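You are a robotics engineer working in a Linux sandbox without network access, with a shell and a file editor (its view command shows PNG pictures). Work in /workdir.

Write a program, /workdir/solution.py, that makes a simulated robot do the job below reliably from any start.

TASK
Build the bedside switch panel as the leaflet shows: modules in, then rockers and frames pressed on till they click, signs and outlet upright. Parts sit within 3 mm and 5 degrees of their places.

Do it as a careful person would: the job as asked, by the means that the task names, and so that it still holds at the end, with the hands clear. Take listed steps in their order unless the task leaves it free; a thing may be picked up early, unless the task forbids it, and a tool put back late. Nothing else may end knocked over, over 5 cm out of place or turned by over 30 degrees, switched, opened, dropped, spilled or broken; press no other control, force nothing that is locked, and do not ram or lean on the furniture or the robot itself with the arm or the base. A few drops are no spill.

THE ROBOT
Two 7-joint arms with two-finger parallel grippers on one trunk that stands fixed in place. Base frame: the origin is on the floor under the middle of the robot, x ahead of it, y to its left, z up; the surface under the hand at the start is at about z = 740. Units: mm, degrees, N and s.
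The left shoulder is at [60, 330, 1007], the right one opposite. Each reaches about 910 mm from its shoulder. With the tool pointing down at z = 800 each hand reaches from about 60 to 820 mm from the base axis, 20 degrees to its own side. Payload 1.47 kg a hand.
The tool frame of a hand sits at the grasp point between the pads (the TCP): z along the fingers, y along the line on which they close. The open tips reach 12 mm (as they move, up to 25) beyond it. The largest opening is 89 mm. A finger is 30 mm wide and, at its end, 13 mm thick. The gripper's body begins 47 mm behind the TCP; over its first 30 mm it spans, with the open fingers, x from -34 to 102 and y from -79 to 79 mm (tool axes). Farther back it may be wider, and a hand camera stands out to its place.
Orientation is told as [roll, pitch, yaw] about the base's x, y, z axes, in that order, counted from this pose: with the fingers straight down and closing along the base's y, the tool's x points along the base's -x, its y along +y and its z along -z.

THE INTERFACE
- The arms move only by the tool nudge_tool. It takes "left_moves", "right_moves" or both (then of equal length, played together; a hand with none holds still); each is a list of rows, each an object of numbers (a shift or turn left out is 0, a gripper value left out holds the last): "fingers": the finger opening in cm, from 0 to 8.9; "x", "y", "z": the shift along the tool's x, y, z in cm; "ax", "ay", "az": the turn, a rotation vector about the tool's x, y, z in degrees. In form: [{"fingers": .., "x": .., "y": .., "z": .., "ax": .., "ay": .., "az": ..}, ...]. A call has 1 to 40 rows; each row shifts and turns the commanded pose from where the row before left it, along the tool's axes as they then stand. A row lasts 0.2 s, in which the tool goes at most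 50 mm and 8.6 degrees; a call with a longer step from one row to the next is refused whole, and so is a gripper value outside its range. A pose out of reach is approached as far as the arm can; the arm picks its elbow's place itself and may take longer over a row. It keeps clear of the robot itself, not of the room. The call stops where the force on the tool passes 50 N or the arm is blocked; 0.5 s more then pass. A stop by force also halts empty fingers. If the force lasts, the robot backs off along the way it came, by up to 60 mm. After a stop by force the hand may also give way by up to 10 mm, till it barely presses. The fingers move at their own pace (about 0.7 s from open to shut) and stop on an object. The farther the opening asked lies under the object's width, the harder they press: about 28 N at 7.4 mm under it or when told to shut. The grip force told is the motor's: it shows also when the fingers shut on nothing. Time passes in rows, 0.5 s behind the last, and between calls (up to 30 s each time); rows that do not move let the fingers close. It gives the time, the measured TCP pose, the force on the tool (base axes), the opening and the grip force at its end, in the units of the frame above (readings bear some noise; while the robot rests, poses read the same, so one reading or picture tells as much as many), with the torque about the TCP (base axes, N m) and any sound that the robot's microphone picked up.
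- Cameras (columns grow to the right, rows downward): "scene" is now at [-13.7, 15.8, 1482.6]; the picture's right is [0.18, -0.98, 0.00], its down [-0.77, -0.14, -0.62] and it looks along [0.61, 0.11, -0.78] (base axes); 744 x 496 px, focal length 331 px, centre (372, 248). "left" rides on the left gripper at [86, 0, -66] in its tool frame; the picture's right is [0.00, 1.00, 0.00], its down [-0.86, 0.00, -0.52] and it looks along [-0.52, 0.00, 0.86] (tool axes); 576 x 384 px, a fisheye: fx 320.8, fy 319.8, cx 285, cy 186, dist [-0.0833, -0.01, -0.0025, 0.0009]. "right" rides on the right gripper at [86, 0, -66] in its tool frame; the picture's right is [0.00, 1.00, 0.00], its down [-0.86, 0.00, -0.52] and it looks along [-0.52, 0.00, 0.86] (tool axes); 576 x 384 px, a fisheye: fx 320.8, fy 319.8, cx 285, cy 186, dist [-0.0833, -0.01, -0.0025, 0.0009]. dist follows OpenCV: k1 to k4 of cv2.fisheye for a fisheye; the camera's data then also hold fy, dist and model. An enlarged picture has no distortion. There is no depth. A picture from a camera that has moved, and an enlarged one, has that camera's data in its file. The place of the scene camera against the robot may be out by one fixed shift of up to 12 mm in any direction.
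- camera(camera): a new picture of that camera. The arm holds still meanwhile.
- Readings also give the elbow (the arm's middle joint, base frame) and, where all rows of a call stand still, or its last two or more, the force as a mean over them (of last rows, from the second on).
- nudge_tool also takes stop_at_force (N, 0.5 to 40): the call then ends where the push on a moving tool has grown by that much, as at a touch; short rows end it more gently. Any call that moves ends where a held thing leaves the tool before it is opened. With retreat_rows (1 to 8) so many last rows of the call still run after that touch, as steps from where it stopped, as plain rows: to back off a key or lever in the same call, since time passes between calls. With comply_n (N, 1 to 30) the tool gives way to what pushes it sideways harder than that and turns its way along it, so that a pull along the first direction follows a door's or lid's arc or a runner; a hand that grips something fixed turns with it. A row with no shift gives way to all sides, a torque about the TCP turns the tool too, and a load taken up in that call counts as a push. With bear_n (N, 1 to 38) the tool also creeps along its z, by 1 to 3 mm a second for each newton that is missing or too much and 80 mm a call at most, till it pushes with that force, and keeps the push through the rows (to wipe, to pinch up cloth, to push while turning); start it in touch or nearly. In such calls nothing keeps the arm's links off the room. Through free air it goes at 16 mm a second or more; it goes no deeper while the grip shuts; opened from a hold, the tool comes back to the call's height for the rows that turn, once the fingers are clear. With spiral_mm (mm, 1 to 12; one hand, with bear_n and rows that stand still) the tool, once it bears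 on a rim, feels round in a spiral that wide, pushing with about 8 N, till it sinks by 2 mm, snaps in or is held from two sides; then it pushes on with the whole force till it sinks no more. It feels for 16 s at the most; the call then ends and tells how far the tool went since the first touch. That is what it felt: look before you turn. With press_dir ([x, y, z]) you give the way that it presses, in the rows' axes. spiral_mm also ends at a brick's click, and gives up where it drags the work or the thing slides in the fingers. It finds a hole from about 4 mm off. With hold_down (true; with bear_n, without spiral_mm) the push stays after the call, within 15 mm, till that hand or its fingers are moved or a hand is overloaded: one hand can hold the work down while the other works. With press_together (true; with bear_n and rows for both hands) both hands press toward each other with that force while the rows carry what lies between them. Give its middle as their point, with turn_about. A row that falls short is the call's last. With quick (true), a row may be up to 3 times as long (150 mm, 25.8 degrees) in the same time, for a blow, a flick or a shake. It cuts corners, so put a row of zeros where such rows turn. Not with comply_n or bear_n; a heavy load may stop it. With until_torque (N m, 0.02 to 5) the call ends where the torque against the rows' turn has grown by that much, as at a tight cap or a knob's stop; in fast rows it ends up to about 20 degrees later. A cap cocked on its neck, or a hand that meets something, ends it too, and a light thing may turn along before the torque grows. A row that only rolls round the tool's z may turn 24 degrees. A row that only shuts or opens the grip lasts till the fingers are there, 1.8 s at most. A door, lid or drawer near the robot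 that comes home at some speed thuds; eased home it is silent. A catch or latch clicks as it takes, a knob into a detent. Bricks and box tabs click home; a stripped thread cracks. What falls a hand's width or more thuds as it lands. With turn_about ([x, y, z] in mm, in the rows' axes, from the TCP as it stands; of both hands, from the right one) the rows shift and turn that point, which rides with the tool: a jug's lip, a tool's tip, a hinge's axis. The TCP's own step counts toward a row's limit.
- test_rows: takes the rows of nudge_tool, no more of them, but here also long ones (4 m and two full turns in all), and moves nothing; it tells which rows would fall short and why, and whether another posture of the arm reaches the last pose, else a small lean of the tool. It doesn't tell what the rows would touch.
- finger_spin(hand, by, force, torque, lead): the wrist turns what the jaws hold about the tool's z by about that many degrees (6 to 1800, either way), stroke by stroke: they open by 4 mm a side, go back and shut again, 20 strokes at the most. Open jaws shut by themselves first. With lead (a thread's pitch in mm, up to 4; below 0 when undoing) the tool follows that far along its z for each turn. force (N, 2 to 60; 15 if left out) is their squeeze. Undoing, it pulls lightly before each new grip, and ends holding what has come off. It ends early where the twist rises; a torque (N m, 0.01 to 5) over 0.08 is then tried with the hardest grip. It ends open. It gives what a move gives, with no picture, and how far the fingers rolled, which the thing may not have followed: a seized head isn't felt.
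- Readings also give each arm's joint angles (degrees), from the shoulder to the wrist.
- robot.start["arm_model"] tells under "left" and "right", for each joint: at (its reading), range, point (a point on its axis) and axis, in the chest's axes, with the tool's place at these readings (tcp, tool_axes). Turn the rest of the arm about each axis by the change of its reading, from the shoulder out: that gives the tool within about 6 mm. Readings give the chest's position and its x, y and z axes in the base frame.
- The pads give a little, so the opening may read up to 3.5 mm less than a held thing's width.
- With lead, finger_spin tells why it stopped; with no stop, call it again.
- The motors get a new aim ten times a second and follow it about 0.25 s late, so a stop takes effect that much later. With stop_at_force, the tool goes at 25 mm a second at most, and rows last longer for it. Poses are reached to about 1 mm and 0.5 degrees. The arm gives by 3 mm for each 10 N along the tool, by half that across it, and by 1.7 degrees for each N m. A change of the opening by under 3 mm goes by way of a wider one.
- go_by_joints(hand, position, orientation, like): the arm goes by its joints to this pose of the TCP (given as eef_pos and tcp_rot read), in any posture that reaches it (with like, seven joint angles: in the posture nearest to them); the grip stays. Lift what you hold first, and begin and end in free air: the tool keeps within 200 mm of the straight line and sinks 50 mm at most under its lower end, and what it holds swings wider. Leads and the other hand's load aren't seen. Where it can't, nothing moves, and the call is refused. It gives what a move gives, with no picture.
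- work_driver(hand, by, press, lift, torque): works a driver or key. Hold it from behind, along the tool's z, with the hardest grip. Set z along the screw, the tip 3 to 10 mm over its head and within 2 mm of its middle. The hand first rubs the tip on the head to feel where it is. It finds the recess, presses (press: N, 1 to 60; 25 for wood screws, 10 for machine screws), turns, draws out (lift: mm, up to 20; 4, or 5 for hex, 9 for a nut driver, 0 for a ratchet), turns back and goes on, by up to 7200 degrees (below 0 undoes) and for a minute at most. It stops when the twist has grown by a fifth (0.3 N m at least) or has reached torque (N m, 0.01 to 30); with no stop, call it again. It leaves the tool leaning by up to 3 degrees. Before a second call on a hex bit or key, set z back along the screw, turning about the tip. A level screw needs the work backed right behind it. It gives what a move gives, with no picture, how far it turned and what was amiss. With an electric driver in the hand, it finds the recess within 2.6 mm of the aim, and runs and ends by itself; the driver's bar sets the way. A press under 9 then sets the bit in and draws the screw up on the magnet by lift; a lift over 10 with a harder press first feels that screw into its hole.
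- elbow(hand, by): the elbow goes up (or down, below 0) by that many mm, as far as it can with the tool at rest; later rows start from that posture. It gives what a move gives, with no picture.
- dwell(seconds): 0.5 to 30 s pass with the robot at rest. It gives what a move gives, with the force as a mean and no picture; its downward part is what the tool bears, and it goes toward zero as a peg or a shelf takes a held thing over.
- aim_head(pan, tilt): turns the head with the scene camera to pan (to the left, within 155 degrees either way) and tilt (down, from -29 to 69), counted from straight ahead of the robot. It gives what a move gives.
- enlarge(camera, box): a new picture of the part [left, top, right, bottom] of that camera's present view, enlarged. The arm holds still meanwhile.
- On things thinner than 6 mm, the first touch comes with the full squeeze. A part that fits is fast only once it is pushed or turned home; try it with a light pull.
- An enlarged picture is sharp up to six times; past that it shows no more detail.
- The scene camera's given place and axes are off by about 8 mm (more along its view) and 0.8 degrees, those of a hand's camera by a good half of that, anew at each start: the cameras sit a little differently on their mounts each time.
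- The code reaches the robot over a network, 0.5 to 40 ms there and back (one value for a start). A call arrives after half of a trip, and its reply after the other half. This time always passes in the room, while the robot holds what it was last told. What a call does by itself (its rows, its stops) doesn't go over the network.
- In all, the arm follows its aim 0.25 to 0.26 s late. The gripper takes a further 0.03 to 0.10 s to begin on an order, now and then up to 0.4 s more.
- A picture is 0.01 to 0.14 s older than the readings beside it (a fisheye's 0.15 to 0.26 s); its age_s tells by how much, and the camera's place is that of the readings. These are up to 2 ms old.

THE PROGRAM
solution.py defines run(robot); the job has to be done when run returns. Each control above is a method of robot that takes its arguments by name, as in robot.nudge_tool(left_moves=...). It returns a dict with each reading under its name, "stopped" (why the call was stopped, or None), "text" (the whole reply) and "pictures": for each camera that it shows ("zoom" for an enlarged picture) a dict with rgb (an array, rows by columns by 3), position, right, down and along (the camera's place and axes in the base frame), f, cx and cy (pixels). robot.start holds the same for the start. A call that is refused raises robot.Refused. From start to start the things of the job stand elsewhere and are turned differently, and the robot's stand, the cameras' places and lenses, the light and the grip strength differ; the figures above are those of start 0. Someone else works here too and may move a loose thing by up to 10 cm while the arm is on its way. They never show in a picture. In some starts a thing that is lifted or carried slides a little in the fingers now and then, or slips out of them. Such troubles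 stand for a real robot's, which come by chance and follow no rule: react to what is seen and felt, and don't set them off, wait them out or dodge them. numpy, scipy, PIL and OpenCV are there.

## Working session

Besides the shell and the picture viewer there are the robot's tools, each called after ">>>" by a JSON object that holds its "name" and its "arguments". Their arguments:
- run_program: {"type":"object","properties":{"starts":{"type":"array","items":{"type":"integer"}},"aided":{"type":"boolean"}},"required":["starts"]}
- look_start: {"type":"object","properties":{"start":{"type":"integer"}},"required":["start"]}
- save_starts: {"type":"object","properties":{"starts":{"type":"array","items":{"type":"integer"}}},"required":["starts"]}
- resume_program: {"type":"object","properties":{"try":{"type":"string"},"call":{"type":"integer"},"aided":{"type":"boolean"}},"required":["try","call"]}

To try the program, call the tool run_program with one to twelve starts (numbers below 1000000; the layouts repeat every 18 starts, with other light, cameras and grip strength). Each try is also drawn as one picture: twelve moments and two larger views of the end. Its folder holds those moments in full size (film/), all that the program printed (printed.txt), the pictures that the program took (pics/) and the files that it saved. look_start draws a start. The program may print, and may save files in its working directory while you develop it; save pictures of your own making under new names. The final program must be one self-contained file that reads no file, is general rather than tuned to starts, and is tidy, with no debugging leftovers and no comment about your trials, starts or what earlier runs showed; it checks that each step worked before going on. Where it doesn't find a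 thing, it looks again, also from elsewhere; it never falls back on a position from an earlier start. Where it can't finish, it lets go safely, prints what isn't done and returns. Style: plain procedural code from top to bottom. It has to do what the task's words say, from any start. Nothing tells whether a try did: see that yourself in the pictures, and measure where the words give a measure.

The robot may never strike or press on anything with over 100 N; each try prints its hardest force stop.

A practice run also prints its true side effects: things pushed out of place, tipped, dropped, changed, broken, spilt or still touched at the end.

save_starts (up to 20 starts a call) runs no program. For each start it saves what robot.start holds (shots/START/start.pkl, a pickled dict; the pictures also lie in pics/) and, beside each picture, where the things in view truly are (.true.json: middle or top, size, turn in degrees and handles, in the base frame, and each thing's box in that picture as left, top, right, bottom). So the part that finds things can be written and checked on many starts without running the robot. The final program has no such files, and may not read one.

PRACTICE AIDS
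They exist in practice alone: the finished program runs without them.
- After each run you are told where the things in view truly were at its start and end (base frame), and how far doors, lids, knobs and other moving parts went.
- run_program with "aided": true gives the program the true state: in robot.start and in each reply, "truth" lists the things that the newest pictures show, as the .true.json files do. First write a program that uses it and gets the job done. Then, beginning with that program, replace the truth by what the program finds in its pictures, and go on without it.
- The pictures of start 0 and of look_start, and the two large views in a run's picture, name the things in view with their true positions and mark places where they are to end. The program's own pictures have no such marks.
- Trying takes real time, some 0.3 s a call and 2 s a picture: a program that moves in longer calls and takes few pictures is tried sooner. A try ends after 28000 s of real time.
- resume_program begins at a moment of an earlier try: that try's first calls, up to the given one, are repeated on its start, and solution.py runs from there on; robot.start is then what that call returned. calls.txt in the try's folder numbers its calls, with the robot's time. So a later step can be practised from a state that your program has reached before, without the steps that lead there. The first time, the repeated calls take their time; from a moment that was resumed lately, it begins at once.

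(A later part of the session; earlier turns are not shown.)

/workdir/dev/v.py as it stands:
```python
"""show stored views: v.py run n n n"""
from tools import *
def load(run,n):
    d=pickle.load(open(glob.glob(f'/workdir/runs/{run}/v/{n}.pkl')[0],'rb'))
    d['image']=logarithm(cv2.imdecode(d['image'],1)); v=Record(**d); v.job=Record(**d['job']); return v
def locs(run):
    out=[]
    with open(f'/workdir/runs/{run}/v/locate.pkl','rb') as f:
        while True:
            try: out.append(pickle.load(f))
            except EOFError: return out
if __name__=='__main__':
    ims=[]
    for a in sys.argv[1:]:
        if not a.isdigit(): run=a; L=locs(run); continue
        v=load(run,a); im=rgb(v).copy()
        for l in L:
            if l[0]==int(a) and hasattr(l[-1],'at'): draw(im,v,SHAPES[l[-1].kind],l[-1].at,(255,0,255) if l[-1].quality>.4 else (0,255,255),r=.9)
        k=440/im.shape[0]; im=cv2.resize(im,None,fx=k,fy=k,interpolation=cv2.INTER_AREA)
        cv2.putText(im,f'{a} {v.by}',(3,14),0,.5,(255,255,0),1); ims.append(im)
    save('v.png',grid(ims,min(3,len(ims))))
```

```bash
cd /workdir; grep -n "FILL" runs/021_start15/log.txt | head -30; awk '/FILL yellow/{f=1} f{print}' runs/021_start15/log.txt | head -90 | cut -c1-220
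```

```text
24:  72.8 c53 == FILL wide module -148.7
42: 124.0 c79 == FILL wide module -118.3
82: 203.8 c144 == FILL wide module -59.7
102: 238.0 c169 == FILL wide module -29.3
158: 341.1 c241 == FILL outlet 133.5
176: 368.8 c265 == FILL narrow module 44.5
196: 400.0 c295 == FILL narrow module 24.2
229: 462.8 c345 == FILL narrow module 64.8
249: 494.4 c374 == FILL red rocker -148.7
265: 524.1 c396 == FILL green rocker -118.3
295: 590.1 c437 == FILL blue rocker -59.7
313: 633.4 c474 == FILL orange rocker -29.3
329: 674.9 c504 == FILL yellow rocker 44.5
484:1035.0 c713 == FILL yellow rocker 24.2
503:1069.9 c740 == FILL purple rocker 64.8
521:1100.6 c767 == FILL yellow rocker 44.5
 674.9 c504 == FILL yellow rocker 44.5
 674.9 c504  plan yellow rocker left w50/62  roll-61 tilt1 -> roll122 tilt0 SEAT 0.1s
 679.4 c508   locate v 69 yellow rocker 2 reach 14 -> yellow rocker [575.6  80.7 749.9] y94 u[  0   0 100] q0.87 a1.00 1.4s
 679.4 c508  examine True yellow rocker [575.6  80.7 749.9] y94 u[  0   0 100] moved [-0.6  0.  -0.7]
 679.4 c508  plan yellow rocker left w50/62  roll-61 tilt0 -> roll122 tilt0 SEAT 0.1s
 685.4 c511    lower left 0.9 xy [-0.5  0.1]
 686.3 c512  take True off [ 0.1 -0.   1.3] op 50.0
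 691.0 c514     go_by_joints ['stopped (left hand): the held thing left the tool'] F [0.2, 0.3, -0.3] op 41.4
 691.0 c514 NOTE stopped (left hand): the held thing left the tool
 691.0 c514 NOTE travel failed left [430.3  95.3 811.7] y90 u[   0    0 -100]
 691.0 c514 NOTE DROP yellow rocker [453.5  90.  844.7] y62 u[   0    1 -100]
 695.5 c518   locate v 70 yellow rocker 1 reach 80 -> yellow rocker [452.2  90.3 778. ] y2 u[  0   0 100] q0.00 a0.35 2.5s
 695.5 c518   locate v 70 yellow rocker 1 reach 80 -> yellow rocker [430.1  95.4 787.7] y90 u[ -1 -16 -99] q0.70 a0.93 2.0s
 695.5 c518  examine True yellow rocker [430.1  95.4 787.7] y90 u[ -1 -16 -99] moved [-23.5   5.3   9.7]
 695.5 c518  plan yellow rocker left w50/60 slim roll-56 tilt-14 -> roll16 tilt46 [470.2 483.2 759.8] y-139 u[91 41  0] 2.5s
 705.4 c521   locate v 71 yellow rocker 1 reach 14 -> yellow rocker [431.3  94.1 789.1] y90 u[ -4  23 -97] q0.54 a0.74 0.5s
 705.4 c521   locate v 71 yellow rocker 2 reach 14 -> yellow rocker [431.3  94.1 789.1] y90 u[ -4  23 -97] q0.54 a0.74 1.4s
 705.4 c521   locate v 71 yellow rocker 1 reach 80 -> yellow rocker [350.8  85.4 749.3] y-180 u[-13   0 -99] q0.21 a0.47 2.9s
 705.4 c521 NOTE doubt yellow rocker v 71
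 714.4 c524   locate v 72 yellow rocker 1 reach 14 -> yellow rocker [429.7  95.  786. ] y90 u[   0    0 -100] q0.72 a0.87 0.4s
 714.4 c524  examine True yellow rocker [429.7  95.  786. ] y90 u[   0    0 -100] moved [-0.4 -0.4 -1.7]
 714.4 c524  plan yellow rocker left w50/60 slim roll122 tilt0 -> roll0 tilt-0 [476.6 488.9 758. ] y21 u[   0    0 -100] 3.2s
 721.1 c527   locate v 73 yellow rocker 1 reach 14 -> yellow rocker [429.9  95.2 786.3] y89 u[  0 -12 -99] q0.63 a0.90 0.6s
 721.1 c527  examine True yellow rocker [429.9  95.2 786.3] y89 u[  0 -12 -99] moved [0.2 0.2 0.3]
 721.1 c527 NOTE no plan yellow rocker [429.9  95.2 786.3] y89 u[  0 -12 -99] 3.8s
 721.1 c527 NOTE make room yellow rocker
 721.1 c527  plan purple rocker left w20/30  roll107 tilt0 -> roll0 tilt0 [632.7 247.4 750. ] y82 u[  0   0 100] 0.7s
 730.5 c531   locate v 74 purple rocker 2 reach 14 -> purple rocker [647.1 267.9 750. ] y-169 u[  0   0 100] q0.78 a0.98 2.1s
 730.5 c531  examine True purple rocker [647.1 267.9 750. ] y-169 u[  0   0 100] moved [-0.6  0.1  0.2]
 730.5 c531  plan purple rocker left w20/30  roll107 tilt0 -> roll0 tilt-0 [632.7 247.4 750. ] y82 u[  0   0 100] 0.7s
 738.3 c534    lower left -0.5 xy [0.6 0.7]
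 739.2 c535  take True off [ 0.6  0.7 -0.3] op 19.7
 746.1 c538    lower left 0.3 xy [-1.  -0.1]
 747.7 c539     nudge_tool ['stopped in row 5 (left hand): TOUCH'] F [-0.9, -0.1, 0.5] op 19.7
 747.7 c539    lower left 5.8 xy [-0.2  0.7]
 749.7 c541  put down purple rocker [632.7 247.4 750. ] y82 u[  0   0 100]
 749.7 c541 NOTE no plan yellow rocker [429.9  95.2 786.3] y89 u[  0 -12 -99] 3.4s
 759.3 c547   locate v 75 yellow rocker 1 reach 14 -> yellow rocker [430.2  95.3 786. ] y89 u[   0    0 -100] q0.78 a0.88 0.3s
 759.3 c547  examine True yellow rocker [430.2  95.3 786. ] y89 u[   0    0 -100] moved [ 0.3  0.1 -0.2]
 759.3 c547  plan yellow rocker left w50/60 slim roll-58 tilt0 -> roll0 tilt-0 [632.8 318.  758. ] y179 u[   0    0 -100] 2.6s
 764.7 c550   locate v 76 yellow rocker 1 reach 14 -> yellow rocker [431.1  94.2 789.3] y90 u[ -4  25 -97] q0.57 a0.88 0.5s
 764.7 c550  examine True yellow rocker [431.1  94.2 789.3] y90 u[ -4  25 -97] moved [ 0.9 -1.1  3.2]
 764.7 c550  plan yellow rocker left w50/60 slim roll-57 tilt0 -> roll-0 tilt15 [632.8 319.4 758. ] y179 u[   0    0 -100] 1.3s
 769.4 c553    lower left 0.1 xy [-0.9 -0.1]
 771.1 c554    lower left -0.2 xy [-0.7 -0.2]
 775.0 c558  take False off [-0.8  0.1 39. ] op 59.7
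 775.0 c558 NOTE take failed yellow rocker
 775.0 c558  plan yellow rocker left w50/60 slim roll-57 tilt0 -> roll-0 tilt15 [632.8 319.4 758. ] y179 u[   0    0 -100] 1.2s
 779.2 c562   locate v 77 yellow rocker 1 reach 14 -> yellow rocker [431.7  94.2 787.9] y88 u[   6    7 -100] q0.47 a0.71 0.5s
 779.2 c562   locate v 77 yellow rocker 2 reach 14 -> yellow rocker [431.3  94.6 787. ] y-95 u[   2    5 -100] q0.47 a0.74 0.9s
 779.2 c562   locate v 77 yellow rocker 1 reach 80 -> yellow rocker [368.7  98.6 788. ] y-180 u[-26   0 -96] q0.24 a0.42 1.7s
 779.2 c562 NOTE doubt yellow rocker v 77
 786.8 c565   locate v 78 yellow rocker 1 reach 14 -> yellow rocker [430.9  95.  787.1] y-93 u[   2    6 -100] q0.67 a0.86 0.3s
 786.8 c565  examine True yellow rocker [430.9  95.  787.1] y-93 u[   2    6 -100] moved [-0.1  0.8 -2.1]
 786.8 c565  plan yellow rocker left w50/60  roll119 tilt0 -> roll-0 tilt-4 [632.8 318.  758. ] y180 u[   0    0 -100] 2.2s
 792.7 c569   locate v 79 yellow rocker 1 reach 14 -> yellow rocker [431.1  95.9 789.6] y-91 u[ -8 -23 -97] q0.52 a0.74 0.4s
 792.7 c569   locate v 79 yellow rocker 2 reach 14 -> yellow rocker [431.1  95.9 789.6] y-91 u[ -8 -23 -97] q0.52 a0.74 0.8s
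 792.7 c569   locate v 79 yellow rocker 1 reach 80 -> yellow rocker [356.4 166.4 749.9] y176 u[-99   1  11] q0.46 a0.43 1.8s
 792.7 c569 NOTE doubt yellow rocker v 79
 799.1 c573   locate v 80 yellow rocker 1 reach 14 -> yellow rocker [430.9  95.2 786. ] y90 u[   0    0 -100] q0.68 a0.87 0.3s
 799.1 c573  examine True yellow rocker [430.9  95.2 786. ] y90 u[   0    0 -100] moved [ 0.   0.2 -1.1]
 799.1 c573  plan yellow rocker left w50/60 slim roll121 tilt0 -> roll-0 tilt0 [632.8 318.  758. ] y-1 u[   0    0 -100] 2.0s
 806.8 c578    lower left 0.0 xy [0.7 0.4]
 808.2 c579     nudge_tool ['stopped in row 5 (left hand): TOUCH'] F [-0.4, 0.5, 1.4] op 59.4
 808.2 c579    lower left 5.5 xy [0.2 0.2]
 810.1 c581  take False off [ 0.5  0.7 44.1] op 59.4
 810.1 c581 NOTE take failed yellow rocker
 810.1 c581  plan yellow rocker left w50/60 slim roll121 tilt0 -> roll-0 tilt0 [632.8 318.  758. ] y-1 u[   0    0 -100] 2.2s
 815.1 c585   locate v 81 yellow rocker 1 reach 14 -> yellow rocker [431.1  96.  789.5] y-91 u[ -7 -24 -97] q0.57 a0.81 0.5s
 815.1 c585   locate v 81 yellow rocker 2 reach 14 -> yellow rocker [431.   96.  789.3] y-91 u[ -6 -24 -97] q0.53 a0.71 1.0s
 815.1 c585   locate v 81 yellow rocker 1 reach 80 -> yellow rocker [357.1 164.4 749.9] y15 u[-100    0    1] q0.39 a0.58 1.9s
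 815.1 c585 NOTE doubt yellow rocker v 81
 822.0 c589   locate v 82 yellow rocker 1 reach 14 -> yellow rocker [429.7  95.2 786. ] y90 u[   0    0 -100] q0.78 a0.85 0.4s
 822.0 c589  examine True yellow rocker [429.7  95.2 786. ] y90 u[   0    0 -100] moved [-1.2 -0.  -0. ]
 822.0 c589  plan yellow rocker left w50/60 slim roll122 tilt0 -> roll-0 tilt0 [632.8 320.7 758. ] y-1 u[   0    0 -100] 2.7s
 828.2 c592   locate v 83 yellow rocker 1 reach 14 -> yellow rocker [429.9  95.7 786.5] y90 u[   2    3 -100] q0.51 a0.79 0.6s
 828.2 c592   locate v 83 yellow rocker 2 reach 14 -> yellow rocker [429.9  95.7 786.5] y90 u[   2    3 -100] q0.51 a0.79 1.2s
 828.2 c592   locate v 83 yellow rocker 1 reach 80 -> yellow rocker [347.9 -18.9 752.9] y3 u[ 29 -10 -95] q0.34 a0.54 2.7s
 828.2 c592 NOTE doubt yellow rocker v 83
 835.8 c595   locate v 84 yellow rocker 1 reach 14 -> yellow rocker [429.9  95.3 786. ] y90 u[   0    0 -100] q0.73 a0.86 0.4s
 835.8 c595  examine True yellow rocker [429.9  95.3 786. ] y90 u[   0    0 -100] moved [ 0.1  0.1 -0. ]
 835.8 c595  plan yellow rocker left w50/60 slim roll122 tilt0 -> roll-0 tilt-0 [632.8 320.7 758. ] y-1 u[   0    0 -100] 3.1s
 844.1 c599    lower left -0.2 xy [0.  0.3]
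 845.9 c600    lower left 0.5 xy [0.1 0.1]
 849.6 c604  take False off [ 0.  -0.9 38.6] op 60.6
 849.6 c604 NOTE take failed yellow rocker
 849.6 c604  plan yellow rocker left w50/60 slim roll122 tilt0 -> roll-0 tilt-0 [632.8 320.7 758. ] y-1 u[   0    0 -100] 3.2s
 855.8 c608   locate v 85 yellow rocker 1 reach 14 -> yellow rocker [430.6  94.7 784.1] y90 u[   0   -1 -100] q0.57 a0.88 0.6s
 855.8 c608  examine True yellow rocker [430.6  94.7 784.1] y90 u[   0   -1 -100] moved [ 0.7 -0.6 -1.9]
 855.8 c608 NOTE no plan yellow rocker [430.6  94.7 784.1] y90 u[   0   -1 -100] 3.6s
```

```bash
cd /workdir; cat dev/press.py; python dev/press.py runs/021*/log.txt | grep -i rocker | cut -c1-200 | head -70
```

```text
import sys,re,glob
for f in sys.argv[1:]:
    L=open(f).read().split('\n'); miss=None
    for i,l in enumerate(L):
        if '== FILL' in l: kind=l.split('FILL')[1]
        if ' plan ' in l and 'SEAT' in l: hand=re.search('(left|right)',l).group(1); roll=re.findall(r'roll(-?\d+)',l)[1]
        if 'MISS' in l: miss=l.split('MISS')[1]; j=i
        if '  press ' in l:
            low=[x for x in L[j:i] if 'lower left' in x]; sp=[re.search(r'touch: (\[.*?\])',x).group(1) for x in L[j:i] if 'first touch' in x]
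            print(f.split('/')[1][4:],kind.replace(' module','M').replace(' rocker','R'),hand[0],roll,re.sub(' +',' ',miss),'|',re.sub(' +',' ',low[0].split('left')[1]),sp or '','snap'*any('snap' in x for x in L[j:i]),re.sub(' +',' ',l.split('press')[1].split(' r[')[0]))
```

```bash
cd /workdir; awk '/FILL yellow/{f=1} /FILL purple/{f=0} f{print}' runs/021_start11/log.txt | grep -v NOTE | cut -c1-200 | head -100
```

```text
 762.1 c582 == FILL yellow rocker 44.5
 762.1 c582  plan yellow rocker right w50/62  roll-107 tilt0 -> roll44 tilt0 SEAT 0.1s
 775.6 c592   locate v 80 yellow rocker 2 reach 14 -> yellow rocker [ 708.7 -111.7  749.9] y92 u[  0   0 100] q0.85 a1.00 1.7s
 775.6 c592  examine True yellow rocker [ 708.7 -111.7  749.9] y92 u[  0   0 100] moved [ 0.4  0.4 -0. ]
 775.6 c592  plan yellow rocker right w50/62  roll-107 tilt0 -> roll44 tilt0 SEAT 0.1s
 782.0 c595    lower left 0.7 xy [-0.1 -0.5]
 783.4 c596  take True off [-0.2 -0.5  0.5] op 50.1
 790.4 c601   held v 81 [ 1.8 -0.2 -1.2] r[ 0.3 -0.5  0.6] q0.63 in tool [-2.2 -0.4 26.1]
 790.4 c601   seat [-0.  -0.1 -0.2] r[0.  0.  0.2] a0.95 MISS [ 2.3 -0.3 28.8] r[ 0.3 -0.6  0.4]
 792.9 c603    lower left 0.3 xy [-0.6 -0.4]
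 794.7 c606   held v 82 [ 0.1 -0.1 -0.1] r[0.2 0.4 0.2] q0.69 in tool [-2.2 -0.4 26.2]
 794.7 c606   seat [-0.2 -0.1 -0.2] r[0. 0. 0.] a0.94 MISS [ 0.4 -0.1  5.9] r[0.4 0.3 0.1]
 796.9 c607     nudge_tool ['heard: snap'] F [-1.0, -1.4, 3.1] op 50.1
 796.9 c607    lower left 1.5 xy [-0.  -0.4]
 796.9 c607   press True [ 0.6  0.2 -1.2] r[0.3 0.2 0.2]
 799.9 c610 == END yellow rocker True real 1288 cpu 133
 799.9 c610 == FILL yellow rocker 24.2
 799.9 c610  plan yellow rocker left w50/60  roll-8 tilt14 -> roll0 tilt13 [642.5 283.3 750. ] y-5 u[  0   0 100] 0.4s
 813.5 c620   locate v 83 yellow rocker 2 reach 14 -> yellow rocker [728.4 342.7 745.8] y-6 u[56 -8 82] q0.82 a1.00 1.6s
 813.5 c620  examine True yellow rocker [728.4 342.7 745.8] y-6 u[56 -8 82] moved [-0.9  0.6 -0.5]
 813.5 c620  plan yellow rocker left w50/60 slim roll-8 tilt14 -> roll0 tilt29 [644.8 283.1 750. ] y-5 u[  0   0 100] 0.4s
 819.9 c623    lower left -0.8 xy [0.1 0.2]
 821.6 c624    lower left -0.3 xy [0.2 0.4]
 823.8 c626  take True off [ 0.1  0.4 -2. ] op 50.2
 829.6 c629    lower left -0.1 xy [0.2 0.6]
 831.3 c630     nudge_tool ['stopped in row 6 (left hand): TOUCH'] F [-0.7, 0.3, 0.9] op 50.2
 831.3 c630    lower left 4.6 xy [0.1 0. ]
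 833.3 c632  put down yellow rocker [644.8 283.1 750. ] y-5 u[  0   0 100]
 833.3 c632  plan yellow rocker left w50/62  roll0 tilt-0 -> roll-64 tilt0 SEAT 0.1s
 839.0 c638   locate v 84 yellow rocker 2 reach 14 -> yellow rocker [645.4 283.6 749.9] y-5 u[  0   0 100] q0.83 a1.00 1.6s
 839.0 c638  examine True yellow rocker [645.4 283.6 749.9] y-5 u[  0   0 100] moved [ 0.6  0.5 -0.1]
 839.0 c638  plan yellow rocker left w50/62  roll-0 tilt0 -> roll-64 tilt0 SEAT 0.2s
 845.1 c641    lower left 0.2 xy [ 0.5 -0.5]
 846.6 c642  take True off [0.3 0.4 0.4] op 49.9
 850.7 c646   held v 85 [-0.8 -0.8 -0.3] r[-0.5 -0.5  1.1] q0.79 in tool [ 6.6  0.6 25.4]
 850.7 c646   seat [-0.   0.3 -0. ] r[ 0.   0.  -0.3] a0.94 MISS [-1.6 -1.3 29.4] r[-0.8 -0.5  1.5]
 853.4 c648    lower left -0.4 xy [-0.   0.3]
 855.8 c652   held v 86 [-0.2 -0.3 -0.1] r[ 0.6 -1.3 -1.4] q0.80 in tool [ 6.4  0.7 25.4]
 855.8 c652   seat [-0.   0.1  0. ] r[0.  0.  0.1] a0.97 MISS [-0.2 -0.5  7.3] r[ 0.6 -1.4 -1.2]
 859.2 c656   held v 87 [0.  0.5 0.3] r[ 0.  -0.4  0.1] q0.79 in tool [ 6.4  0.8 25.1]
 859.2 c656   seat [0.1 0.2 0.3] r[ 0.  0. -0.] a0.97 MISS [0.3 0.2 7.2] r[-0.1 -0.7  0.1]
 861.1 c657     nudge_tool ['stopped in row 3 (left hand): TOUCH'] F [0.7, 1.1, 0.2] op 49.9
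 861.1 c657    lower left 10.9 xy [-0.1 -0.8]
 878.9 c659     nudge_tool ['the left tool went since the first touch: [-2.8, -2.5, -0.9]'] F [3.1, -0.9, 7.6] op 49.9
 880.0 c660   press False [ 2.8 -1.9  6.2] r[ 0.4 -0.8  0.3]
 882.9 c664   held v 88 [0.5 0.1 0. ] r[-0.7 -2.1  1.4] q0.81 in tool [ 6.8  0.8 25.1]
 882.9 c664   seat [-0.3 -0.4 -0. ] r[ 0.   0.  -0.1] a0.97 MISS [ 1.5 -4.5  9.8] r[-0.7 -2.5  1.8]
 887.4 c670   held v 89 [0.4 0.5 0.2] r[-0.  -0.3 -0.3] q0.75 in tool [ 7.1  0.3 24.9]
 887.4 c670   seat [0.4 0.4 0.2] r[0.  0.  0.1] a0.96 MISS [ 0.1 -0.8  6.9] r[-0.3 -0.3 -0.3]
 891.2 c675   held v 90 [-0.5  0.1 -0.1] r[ 0.6 -1.  -1.5] q0.81 in tool [ 6.6  0.4 25. ]
 891.2 c675   seat [ 0.1 -0.1  0.3] r[ 0.  0. -0.] a0.96 MISS [-0.3  0.1  6.9] r[ 0.6 -1.3 -1.5]
 894.2 c679   held v 91 [ 0.4 -0.3  0. ] r[-0.1 -0.6  0.3] q0.78 in tool [ 7.   0.6 25. ]
 894.2 c679   seat [-0.2 -0.1 -0.1] r[ 0.   0.  -0.1] a0.95 MISS [ 0.7 -0.1  7.6] r[-0.1 -0.6  0.3]
 896.1 c680     nudge_tool ['stopped in row 4 (left hand): TOUCH'] F [0.7, -0.2, 1.5] op 49.9
 896.1 c680    lower left 11.2 xy [ 0.2 -0.2]
 913.9 c682     nudge_tool ['the left tool went since the first touch: [-2.1, -3.4, -0.1]'] F [2.7, 0.0, 7.6] op 49.9
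 915.0 c683   press False [ 4.3 -2.1  6.8] r[ 0.3 -1.3 -2.1]
 917.9 c687   held v 92 [0.2 0.2 0.5] r[ 0. -1.  0.] q0.83 in tool [ 7.2  0.7 24.7]
 917.9 c687   seat [0.1 0.1 0.3] r[0.  0.  0.1] a0.97 MISS [ 1.7 -5.3  9.7] r[-0.3 -1.7 -2.1]
 922.5 c693   held v 93 [-0.4 -0.1  0.4] r[-0.  -0.1  0.2] q0.82 in tool [ 6.7  0.8 24.4]
 922.5 c693   seat [-0.3 -0.3  0.1] r[ 0.   0.  -0.1] a0.95 MISS [ 0.2 -0.2  7.5] r[ 0.  -0.   0.3]
 924.5 c694     nudge_tool ['stopped in row 4 (left hand): TOUCH'] F [-1.1, 0.0, 0.6] op 49.9
 924.5 c694    lower left 11.1 xy [-0.4 -0.1]
 942.3 c696     nudge_tool ['the left tool went since the first touch: [0.8, -2.9, 0.0]'] F [1.7, 1.2, 6.4] op 49.9
 943.4 c697   press False [3.7 1.5 7.1] r[ 0.3 -0.4  1. ]
 951.2 c702    lower left -0.3 xy [-0.8  0.3]
 952.9 c703     nudge_tool ['stopped in row 6 (left hand): TOUCH'] F [-0.2, 0.1, -0.1] op 49.9
 952.9 c703    lower left 5.4 xy [-0.1  0. ]
 955.0 c705  put down yellow rocker [610.4 247.2 750. ] y-9 u[  0   0 100]
 955.0 c705  plan yellow rocker left w50/62  roll-0 tilt0 -> roll-64 tilt0 SEAT 0.2s
 958.9 c710   locate v 94 yellow rocker 2 reach 14 -> yellow rocker [611.8 247.6 749.9] y-9 u[  0   0 100] q0.82 a1.00 1.3s
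 958.9 c710  examine True yellow rocker [611.8 247.6 749.9] y-9 u[  0   0 100] moved [ 1.4  0.5 -0.1]
 958.9 c710  plan yellow rocker left w50/62  roll-0 tilt0 -> roll-64 tilt0 SEAT 0.2s
 964.7 c713    lower left 0.1 xy [-0.3 -0.1]
 966.3 c714  take True off [-0.3  0.   0.1] op 50.0
 970.4 c718   held v 95 [-1.  -0.4 -1. ] r[-0.2 -1.5  0.1] q0.71 in tool [ 7.1  0.6 25.3]
 970.4 c718   seat [0.  0.4 0.1] r[0. 0. 0.] a0.94 MISS [-1.6 -0.8 29.3] r[-0.4 -1.6  0.1]
 973.1 c720    lower left 0.1 xy [-0.3 -0. ]
 974.8 c723   held v 96 [0.3 0.3 0.3] r[ 0.1 -0.9  0.1] q0.80 in tool [ 7.5  0.4 25.1]
 974.8 c723   seat [0.3 0.2 0.2] r[0.  0.  0.1] a0.97 MISS [0.4 0.1 7.3] r[-0.  -1.2  0. ]
 976.7 c724     nudge_tool ['stopped in row 4 (left hand): TOUCH'] F [-0.8, 0.1, 0.8] op 50.0
 976.7 c724    lower left 10.7 xy [ 0.5 -0.1]
 994.5 c726     nudge_tool ['the left tool went since the first touch: [4.6, -0.8, -1.1]'] F [0.4, 3.3, 7.0] op 50.0
 995.6 c727   press False [1.8 5.7 5.4] r[ 0.5 -1.2  0.3]
 998.5 c731   held v 97 [0.4 0.1 0.5] r[-0.2 -5.  -0.4] q0.82 in tool [ 7.7  0.3 24.6]
 998.5 c731   seat [-0.1  0.   0.1] r[ 0.  0. -0.] a0.97 MISS [1.3 2.9 9.7] r[-0.2 -5.7  0.1]
1003.0 c737   held v 98 [-0.1 -0.3  0.3] r[ 0.4  0.  -0.8] q0.82 in tool [ 7.7  0.5 24.3]
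1003.0 c737   seat [-0.3 -0.3  0. ] r[ 0.   0.  -0.1] a0.94 MISS [-0.2 -0.3  7.6] r[ 0.5  0.  -0.6]
1005.0 c738     nudge_tool ['stopped in row 4 (left hand): TOUCH'] F [0.0, 0.2, 2.6] op 50.0
1005.0 c738    lower left 11.6 xy [ 0. -0.]
1022.8 c740     nudge_tool ['the left tool went since the first touch: [3.7, 1.0, -0.3]'] F [-2.7, 1.2, 8.3] op 50.0
1023.9 c741   press False [0.2 4.  6.8] r[ 0.2 -0.4 -2.7]
1026.8 c745   held v 99 [0.2 0.1 0.1] r[-0.3 -2.3  0.8] q0.76 in tool [ 7.7  0.7 24.3]
1026.8 c745   seat [0.6 0.4 0.4] r[0.  0.  0.2] a0.96 MISS [-1.5  2.5 10.7] r[-0.2 -2.2 -2.1]
1029.9 c749   held v 100 [-0.2  0.1  0.1] r[-0.1 -0.1  0.1] q0.78 in tool [ 7.7  0.5 24.2]
1029.9 c749   seat [-0.2 -0.   0.2] r[ 0.   0.  -0.1] a0.94 MISS [0.1 0.4 7.4] r[ 0.  -0.2  0. ]
1031.9 c750     nudge_tool ['stopped in row 4 (left hand): TOUCH'] F [-0.3, 0.1, 1.0] op 50.0
1031.9 c750    lower left 11.0 xy [ 0.1 -0.7]
1049.7 c752     nudge_tool ['the left tool went since the first touch: [1.6, 2.6, -0.2]'] F [0.2, -1.6, 6.6] op 50.0
1050.8 c753   press False [-2.7  2.3  6.3] r[ 0.1 -0.9  1.5]
```

```bash
cd /workdir; awk '/FILL yellow/{f=1} /FILL frame/{f=0} f{print}' runs/021_start11/log.txt | grep -v NOTE | cut -c1-200 | sed -n 101,160p; python dev/press.py runs/021*/log.txt runs/020*/log.txt| grep "R " | cut -c1-170
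```

```text
1058.6 c758    lower left -0.9 xy [-0.2  0.1]
1060.1 c759     nudge_tool ['stopped in row 5 (left hand): TOUCH'] F [0.2, 0.6, 0.4] op 50.0
1060.1 c759    lower left 5.4 xy [ 0.1 -0.2]
1062.2 c761  put down yellow rocker [610.4 247.2 750. ] y-9 u[  0   0 100]
1062.2 c761  plan yellow rocker left w50/62  roll-0 tilt0 -> roll-64 tilt0 SEAT 0.2s
1066.1 c766   locate v 101 yellow rocker 2 reach 14 -> yellow rocker [611.9 247.4 749.9] y-9 u[  0   0 100] q0.80 a1.00 1.3s
1066.1 c766  examine True yellow rocker [611.9 247.4 749.9] y-9 u[  0   0 100] moved [ 1.5  0.3 -0.1]
1066.1 c766  plan yellow rocker left w50/62  roll-0 tilt0 -> roll-64 tilt0 SEAT 0.2s
1072.0 c769    lower left -0.1 xy [-0.4 -0. ]
1073.6 c770  take True off [ 0.1 -0.  -0. ] op 50.0
1077.7 c774   held v 102 [-1.3 -0.3 -1.8] r[-0.1 -2.1  0.2] q0.80 in tool [ 6.7  0.6 26.5]
1077.7 c774   seat [0.  0.  0.2] r[0. 0. 0.] a0.96 MISS [-0.9 -0.7 28.1] r[-0.1 -2.1  0.1]
1080.5 c776    lower left -0.2 xy [ 0.1 -0.1]
1082.2 c779   held v 103 [0.4 0.4 0.3] r[-0.5 -0.5  0.6] q0.87 in tool [ 7.   0.3 26.2]
1082.2 c779   seat [0.1 0.2 0.3] r[0. 0. 0.] a0.96 MISS [0.3 0.4 7.3] r[-0.3 -0.6  0.8]
1084.2 c780     nudge_tool ['stopped in row 4 (left hand): TOUCH'] F [-0.4, 0.2, 2.3] op 50.0
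1084.2 c780    lower left 10.9 xy [ 0.2 -0.1]
1092.0 c782     nudge_tool ['the left tool went since the first touch: [-2.3, 4.4, -4.7]', 'stopped in row 3 (left hand): it sank and bears again, or is held from two sides'] F [-0.4, 0.6, 1.1] op 50.
1093.3 c783     nudge_tool ['stopped in row 4 (left hand): TOUCH'] F [-0.5, -0.2, 0.9] op 50.0
1093.3 c783    lower left 5.1 xy [ 0.3 -0.3]
1094.4 c784     nudge_tool ['heard: snap'] F [-2.2, -0.7, 11.0] op 50.0
1094.4 c784   press True [-1.5  0.1 -1.3] r[ 0.5 -0.7  1. ]
1099.0 c788 == END yellow rocker True real 1989 cpu 153
1099.0 c788 == FILL purple rocker 64.8
1099.0 c788  plan purple rocker left w50/62  roll17 tilt-0 -> roll122 tilt0 SEAT 0.1s
1103.4 c792   locate v 104 purple rocker 1 reach 14 -> purple rocker [675.1  33.8 750. ] y171 u[  0   0 100] q0.80 a0.97 0.8s
1103.4 c792  examine True purple rocker [675.1  33.8 750. ] y171 u[  0   0 100] moved [ 1.4  4.  -0.1]
1103.4 c792  plan purple rocker left w50/62  roll17 tilt-0 -> roll122 tilt0 SEAT 0.1s
1108.4 c795    lower left -0.4 xy [-0.1 -0.3]
1110.0 c796  take True off [-0.1 -0.2 -0.4] op 49.9
1114.9 c800   held v 105 [ 1.9  0.3 -1.8] r[0.1 1.8 0.3] q0.74 in tool [ 6.4  0.2 25.6]
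1114.9 c800   seat [ 0.2  0.6 -0.2] r[0.  0.  0.1] a0.94 MISS [ 1.4 -0.2 28.5] r[0.1 1.9 0.1]
1117.7 c802    lower left 0.3 xy [-0.2 -0. ]
1120.9 c807   held v 106 [-0.7 -0.3  0.8] r[-0.  -0.2 -0.1] q0.71 in tool [ 7.   0.3 24.6]
1120.9 c807   seat [ 0.2  0.1 -0.3] r[0. 0. 0.] a0.96 MISS [-0.9 -0.3  8.1] r[ 0.2 -0.2 -0.1]
1125.5 c813   held v 107 [-0.3 -0.1 -0.1] r[ 0.5 -1.1  1.5] q0.70 in tool [ 7.2  0.2 24.7]
1125.5 c813   seat [ 0.4 -0.1 -0.4] r[ 0.  0. -0.] a0.96 MISS [-0.8  0.7  8. ] r[ 0.6 -1.2  1.5]
1128.0 c816   held v 108 [ 0.2  0.4 -0.2] r[-0.1 -0.5 -1.1] q0.71 in tool [ 7.2  0.6 24.9]
1128.0 c816   seat [-0.3  0.2 -0.3] r[ 0.  0. -0.] a0.95 MISS [0.3 0.1 7.5] r[ 0.1 -0.6 -1.1]
1130.1 c817     nudge_tool ['stopped in row 4 (left hand): TOUCH'] F [-0.7, -0.1, 1.2] op 49.9
1130.1 c817    lower left 11.8 xy [-0.1 -0.3]
1141.9 c819     nudge_tool ['the left tool went since the first touch: [-0.3, 0.0, -8.0]', 'heard: snap', 'stopped in row 3 (left hand): it sank and bears again, or is held from two sides'] F [0.2, 0.
1141.9 c819   press True [ 1.3  0.5 -0.9] r[ 0.3 -1.3 -1.4]
1144.8 c822 == END purple rocker True real 2090 cpu 157
start11  redR -148.7 l -85  [0.5 0. 5.4] r[0.1 0. 0.1] |  2.0 xy [-0.2 1.1]  snap  True [-0.6 0. -0.2]
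start11  greenR -118.3 l 100  [0.3 0.3 6.4] r[ 0.2 -0.3 0.3] |  9.7 xy [ 0.4 -0.3] ['[-3.1, -0.1, -6.7]'] snap  True [ 1.1 -1.1 -0.8]
start11  blueR -59.7 r 38  [-0.3 0.1 6.1] r[0.2 0.2 0.4] |  4.3 xy [0.9 1.4]    False [-3.1 1.3 1.7]
start11  blueR -59.7 r 38  [-0.4 0.3 6. ] r[-0. 0.5 -0.1] |  4.5 xy [1.3 0.9]    False [-2.8 1.9 1.5]
start11  blueR -59.7 r 38  [0. 0.2 6.2] r[-0.2 0.3 -0.1] |  2.1 xy [0.5 0.4]  snap  True [ 0.5 0.3 -1.6]
start11  orangeR -29.3 l -69  [-0.3 0.1 6.2] r[ 0.2 -0.2 0.1] |  5.4 xy [ 0.7 -0.2] ['[-0.6, 2.8, -3.6]'] snap  True [-2.1 -0.3 -1.6]
start11  yellowR 44.5 r 44  [ 0.4 -0.1 5.9] r[0.4 0.3 0.1] |  1.5 xy [-0. -0.4]  snap  True [ 0.6 0.2 -1.2]
start11  yellowR 24.2 l -64  [0.3 0.2 7.2] r[-0.1 -0.7 0.1] |  10.9 xy [-0.1 -0.8] ['[-2.8, -2.5, -0.9]']   False [ 2.8 -1.9 6.2]
start11  yellowR 24.2 l -64  [ 0.7 -0.1 7.6] r[-0.1 -0.6 0.3] |  11.2 xy [ 0.2 -0.2] ['[-2.1, -3.4, -0.1]']   False [ 4.3 -2.1 6.8]
start11  yellowR 24.2 l -64  [ 0.2 -0.2 7.5] r[ 0. -0. 0.3] |  11.1 xy [-0.4 -0.1] ['[0.8, -2.9, 0.0]']   False [3.7 1.5 7.1]
start11  yellowR 24.2 l -64  [0.4 0.1 7.3] r[-0. -1.2 0. ] |  10.7 xy [ 0.5 -0.1] ['[4.6, -0.8, -1.1]']   False [1.8 5.7 5.4]
start11  yellowR 24.2 l -64  [-0.2 -0.3 7.6] r[ 0.5 0. -0.6] |  11.6 xy [ 0. -0.] ['[3.7, 1.0, -0.3]']   False [0.2 4. 6.8]
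start11  yellowR 24.2 l -64  [0.1 0.4 7.4] r[ 0. -0.2 0. ] |  11.0 xy [ 0.1 -0.7] ['[1.6, 2.6, -0.2]']   False [-2.7 2.3 6.3]
start11  yellowR 24.2 l -64  [0.3 0.4 7.3] r[-0.3 -0.6 0.8] |  10.9 xy [ 0.2 -0.1] ['[-2.3, 4.4, -4.7]'] snap  True [-1.5 0.1 -1.3]
start11  purpleR 64.8 l 122  [0.3 0.1 7.5] r[ 0.1 -0.6 -1.1] |  11.8 xy [-0.1 -0.3] ['[-0.3, 0.0, -8.0]'] snap  True [ 1.3 0.5 -0.9]
start13  redR -148.7 r 35  [ 0.4 -0.1 5.3] r[-0.2 -0. 0.3] |  1.6 xy [ 0.2 -0. ]  snap  True [ 0.4 0. -0.9]
start13  greenR -118.3 l 115  [0.3 0.1 6.5] r[ 0.3 -0.4 0. ] |  9.6 xy [ 0.5 -0.1] ['[-1.3, -0.3, -7.6]'] snap  True [ 1.4 -0.8 -1.4]
start13  blueR -59.7 r 40  [-0.2 -0.2 6.5] r[-0.3 0.5 -0.1] |  5.4 xy [0.7 1.1] ['[-0.5, -2.9, -3.5]'] snap  True [ 1.8 -0.3 -1.3]
start13  orangeR -29.3 l -55  [0.1 0.1 6.9] r[-0.3 -1.1 0.1] |  2.5 xy [0. 0.7]  snap  True [-0.5 0.3 -0.5]
start13  yellowR 44.5 l 132  [0.4 0. 6.2] r[ 0.4 -0.6 1.1] |  1.8 xy [ 0.5 -0.3]  snap  True [ 1.4 0.5 -1.9]
start13  yellowR 24.2 l 129  [0.5 0.3 5.9] r[ 0.1 0.2 -0.2] |  1.4 xy [ 0.6 -0.7]  snap  True [ 0.9 0.7 -1.2]
start13  purpleR 64.8 l -46  [ 0.4 -0. 6.4] r[-0.1 -0.5 -0.1] |  2.5 xy [-0. 0.5]  snap  True [-0. -0.7 -0.1]
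start14  redR -148.7 l -62  [0.4 0.2 6. ] r[0.1 1.1 0.2] |  2.7 xy [-0.3 0.8]  snap  True [-0.3 -0.5 -0.3]
start14  greenR -118.3 l -57  [-0.4 0.3 6.2] r[-0.2 0.2 -0.1] |  2.5 xy [-0.2 0.4]  snap  True [-0.4 0. -0.5]
start14  blueR -59.7 r 32  [0.4 0.2 5.9] r[0.2 0.1 0.2] |  4.9 xy [0.2 1.4]    False [-2.8 0.8 1.7]
start14  blueR -59.7 r 32  [-0.3 -0.1 6. ] r[-0.1 -0. -0.1] |  1.7 xy [0.1 0.1]  snap  True [ 0.8 -0. -1.5]
start14  orangeR -29.3 r 35  [-0.1 -0.3 6.1] r[0.1 0.2 0.1] |  2.4 xy [-0. -0.1]  snap  True [-0.2 0.2 -0.2]
start14  yellowR 44.5 r 40  [-0.3 -0.2 6.5] r[0.2 0.6 0.4] |  1.1 xy [ 0.2 -1.2]  snap  True [ 0.9 0.2 -1.7]
start14  yellowR 24.2 l -41  [-0.1 -0.2 6.8] r[-0.2 0. 0.3] |  10.2 xy [-0.3 -0.2] ['[-0.6, 2.0, -8.1]'] snap  True [-1.5 -0.3 -1.5]
start14  purpleR 64.8 r 42  [0.5 0.1 6.8] r[ 0.6 -1.4 1.5] |  10.0 xy [0.4 0.5] ['[-0.8, -2.3, -7.8]'] snap  True [ 2. -0.8 -1.5]
start15  redR -148.7 l -84  [-0.1 0.1 6.4] r[ 0.1 0.7 -0.2] |  2.8 xy [0.5 0.1]  snap  True [-0.2 0.6 0.3]
start15  greenR -118.3 l 101  [0.1 0.3 6.2] r[ 0.4 -0.8 -0.1] |  9.1 xy [0.3 0.3] ['[-1.7, -0.2, -7.2]'] snap  True [ 1.4 -0.5 -1.4]
start15  blueR -59.7 r 35  [-0.4 -0.4 5.8] r[-0.1 0.1 0.1] |  1.8 xy [ 0.1 -2.4]  snap  True [ 1.8 -0.3 -0.4]
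start15  orangeR -29.3 l -66  [0. 0.1 6.1] r[-0.2 -0.3 -0.1] |  2.1 xy [-0. -0.]  snap  True [ 0. 0.3 -0.4]
start15  yellowR 24.2 l 119  [-0.2 0.2 6. ] r[-0.3 0.9 0.1] |  2.2 xy [ 0.6 -0.8]  snap  True [ 0.9 0.3 -0.7]
start15  purpleR 64.8 l -55  [ 0.4 -0.2 6. ] r[-0.3 -0.9 0.2] |  2.3 xy [ 0.8 -0. ]  snap  True [ 0. 0.6 -0.1]
start8  redR -148.7 l -72  [0.3 0.2 6.3] r[0.3 0.4 0.1] |  2.1 xy [-0.1 0.7]  snap  True [0. 0.5 0. ]
start8  greenR -118.3 l 115  [-0.2 -0.5 6.4] r[-0.1 0.8 -0.2] |  9.3 xy [ 0.6 -0.2] ['[-1.0, -1.3, -7.6]'] snap  True [ 1.9 0.2 -1.4]
start8  blueR -59.7 r 29  [0.3 0.3 5.9] r[0.1 0.2 0.1] |  1.3 xy [ 0.1 -0.8]  snap  True [ 1.1 0.5 -1.1]
start8  orangeR -29.3 l -52  [-0.7 0.1 6.1] r[ 0.6 1. -0.2] |  2.3 xy [0.3 0.1]  snap  True [-0.3 0.3 -0.3]
start8  yellowR 44.5 r 35  [-0.3 -0. 6.2] r[-0.1 0.1 -0.5] |  5.0 xy [0.3 0.5]    False [-1.6 1.5 1.6]
start8  yellowR 44.5 r 35  [-0.3 0. 6.2] r[-0.3 0.4 -0.1] |  1.8 xy [ 0.4 -0.6]  snap  True [ 0.3 0.4 -0.8]
start8  yellowR 24.2 l 133  [-0.4 -0.4 5.2] r[0.2 0.1 0.1] |  1.3 xy [ 0.3 -0.6]  snap  True [ 0.5 0.3 -0.8]
start8  purpleR 64.8 l 139  [ 0. -0.1 6.9] r[ 0.5 -0.7 0.5] |  9.8 xy [-0.1 -0.6] ['[-1.1, -1.9, -7.9]'] snap  True [ 1.6 -0.6 -1. ]
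start9  redR -148.7 l 98  [ 0.4 -0.1 5.7] r[ 0.3 -0.1 0. ] |  1.1 xy [ 0.4 -0.8]  snap  True [ 1.1 0.3 -1.2]
start9  greenR -118.3 l 103  [-0.5 0.3 7.8] r[-0. -0.5 0.6] |  11.7 xy [ 0.4 -0.3] ['[-1.1, 1.0, -7.6]'] snap  True [-0.7 0.1 -0.1]
start9  blueR -59.7 l -68  [-0.5 0.4 5.7] r[-0. 0.3 -0.2] |  1.4 xy [-0.2 0.5]  snap  True [-0.8 -0.1 -1. ]
start9  orangeR -29.3 l -63  [-0.6 -0.4 6. ] r[ 0.1 0.2 -0.1] |  1.3 xy [0.1 0. ]  snap  True [-0.6 0. -0.9]
start9  yellowR 44.5 r 37  [0.1 0.2 6.5] r[-0.1 -0.3 0.6] |  1.0 xy [ 0.6 -0.6]  snap  True [ 1. 0.2 -1.7]
start9  yellowR 24.2 l 123  [-0.1 0.3 5.8] r[-0.2 -0.4 -0.3] |  1.4 xy [ 0.4 -0.7]  snap  True [ 0.7 0.6 -0.8]
start9  purpleR 64.8 l -51  [ 0.1 -0. 5.9] r[-0.5 0. 0.7] |  2.5 xy [0.4 0.2]  snap  True [-0.4 0.6 -0.2]
start0  redR -148.7 l -84  [ 0.1 -0.6 5.4] r[-0. 0.8 -0.2] |  2.0 xy [0. 0.8]  snap  True [-1. -0.3 -0.6]
start0  greenR -118.3 l -78  [-0.1 -0.3 6.2] r[-0.1 -0.1 -0.1] |  2.4 xy [ 0.1 -0.1]  snap  True [ 0.5 0.1 -0.1]
start0  blueR -59.7 r 35  [ 0.2 -0.1 6. ] r[-0.1 0.3 0.1] |  4.2 xy [-0. 0.4]    False [-2.3 1. 1.6]
start0  blueR -59.7 r 35  [0.3 0.3 5.9] r[0. 0.1 0.1] |  1.4 xy [ 0.5 -0.3]  snap  True [ 1.3 0.3 -1.9]
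start0  orangeR -29.3 l 114  [-0.3 -0.2 7. ] r[-0.1 -1.1 -0.3] |  9.0 xy [0.3 0.2] ['[-1.4, -1.2, -7.6]'] snap  True [ 1.2 -0.6 -1.6]
start0  yellowR 44.5 l 122  [-0.3 -0.1 5.4] r[ 0.5 -0.2 0.2] |  0.9 xy [-0. -0.8]  snap  True [ 1.9 0. -3. ]
start0  yellowR 24.2 l 119  [ 0.7 -0.5 6.2] r[-0.1 -0.2 0.1] |  2.3 xy [0.3 0.7]  snap  True [-0.1 0.2 -0.6]
start0  purpleR 64.8 r 43  [ 0.2 -0.1 6.4] r[-0. 0.1 0.2] |  2.5 xy [0.5 0.1]  snap  True [ 0.1 0.6 -0.5]
start2  redR -148.7 l -49  [-0.3 0.1 5.9] r[0.1 0.1 0.1] |  1.7 xy [-0.5 0.6]  snap  True [-0.5 -0.3 -0.9]
start2  greenR -118.3 l -45  [-0.4 -0.2 6.2] r[-0.2 0. 0.2] |  2.0 xy [0.1 0.7]  snap  True [-0.5 -0.4 -0.7]
start2  blueR -59.7 l -40  [ 0. -0.6 5.8] r[ 0. -0.1 0.1] |  1.9 xy [0.4 0.8]  snap  True [-0.2 -0.3 -0.2]
start2  orangeR -29.3 r 42  [ 0.2 -0.3 6. ] r[ 0.1 -0.8 -0.2] |  2.2 xy [ 0.7 -0.1]  snap  True [ 0.1 0.6 -0.2]
start2  yellowR 44.5 r -130  [0. 0.3 6.3] r[-0.4 -0.5 0.2] |  2.8 xy [0.7 0.3]  snap  True [ 0.3 0.6 -0.1]
start2  yellowR 24.2 l -34  [-0. 0.2 6.3] r[ 0.2 -1.4 0.4] |  1.8 xy [0.1 0. ]  snap  True [-0.3 0.1 -0.7]
start2  purpleR 64.8 r -127  [0.5 0.1 6.1] r[ 0.4 -0.1 -0.1] |  2.1 xy [0. 0.7]  snap  True [-0.5 0. -0. ]
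```

```bash
cd /workdir/dev; cat t19.py; cat t26.py
```

```text
from v import *
def helds(run):
    out=[]
    with open(f'/workdir/runs/{run}/v/held.pkl','rb') as f:
        while True:
            try: out.append(pickle.load(f))
            except EOFError: return out
if __name__=='__main__':
    ims=[]
    for a in sys.argv[1:]:
        if not a.isdigit(): run=a; H={h[0]:h for h in helds(run)}; continue
        v=load(run,a); _,kind,guess,scr,at=H[int(a)]; v.screens=scr
        th=SHAPES[kind]; P=project(v,moved(at,th.corners)); lo=(P.min(0)-25).astype(int).clip(0); hi=(P.max(0)+45).astype(int)
        k=3; im=cv2.resize(rgb(v,.4),None,fx=k,fy=k,interpolation=cv2.INTER_CUBIC); raw=im.copy()
        draw(im,v,th,at,k=k,r=1.6)
        draw(im,v,PANEL,v.job.panel,(0,255,0),k=k,r=1.6)
        ims+=[im[lo[1]*k:hi[1]*k,lo[0]*k:hi[0]*k]]
    save('v.png',grid(ims,2))
import sys,re,numpy as np
np.set_printoptions(suppress=True,precision=1,linewidth=200)
vec=lambda s:np.array(s.split(),float)
R={}
for f in sys.argv[1:]:
    z0=None
    for l in open(f):
        if ' plan ' in l and 'NOTE' not in l: kind=re.search(r'plan (.*?) (left|right)',l); hand=kind.group(2); kind=kind.group(1)
        if 'take True' in l: z0=None; first=True
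        m=re.search(r'held v (\d+) \[(.*?)\].*in tool \[(.*?)\]',l)
        if m:
            t=vec(m.group(3)); d=vec(m.group(2))
            if z0 is None: z0=t[2]+d[2]
        m=re.search(r'seat \[(.*?)\].*MISS',l)
        if m: s=vec(m.group(1))[2]
        m=re.search(r'press (True|False) \[(.*?)\]',l)
        if m and first:
            first=False; k='narrow rocker' if kind[:3] in('yel','pur') else 'wide rocker' if 'rocker' in kind else kind
            R.setdefault(k,[]).append((z0-t[2],s,vec(m.group(2))[2] if m.group(1)=='True' else np.nan))
for k,r in R.items():
    r=np.array(r); e=r[:,0]-r[:,1]; ok=np.isfinite(r[:,2])&(abs(e)<4)
    print(k,len(r),'held dz',np.median(r[:,0]).round(2),r[ok,0].std().round(2),'seat dz',r[:,1].mean().round(2),r[:,1].std().round(2),'e',np.median(e).round(2),e[ok].std().round(2),'final',r[ok,2].mean().round(2),r[ok,2].std().round(2),'corr',np.corrcoef(e[ok],r[ok,2])[0,1].round(2),'kin final',(r[ok,2]-e[ok]).std().round(2))
```

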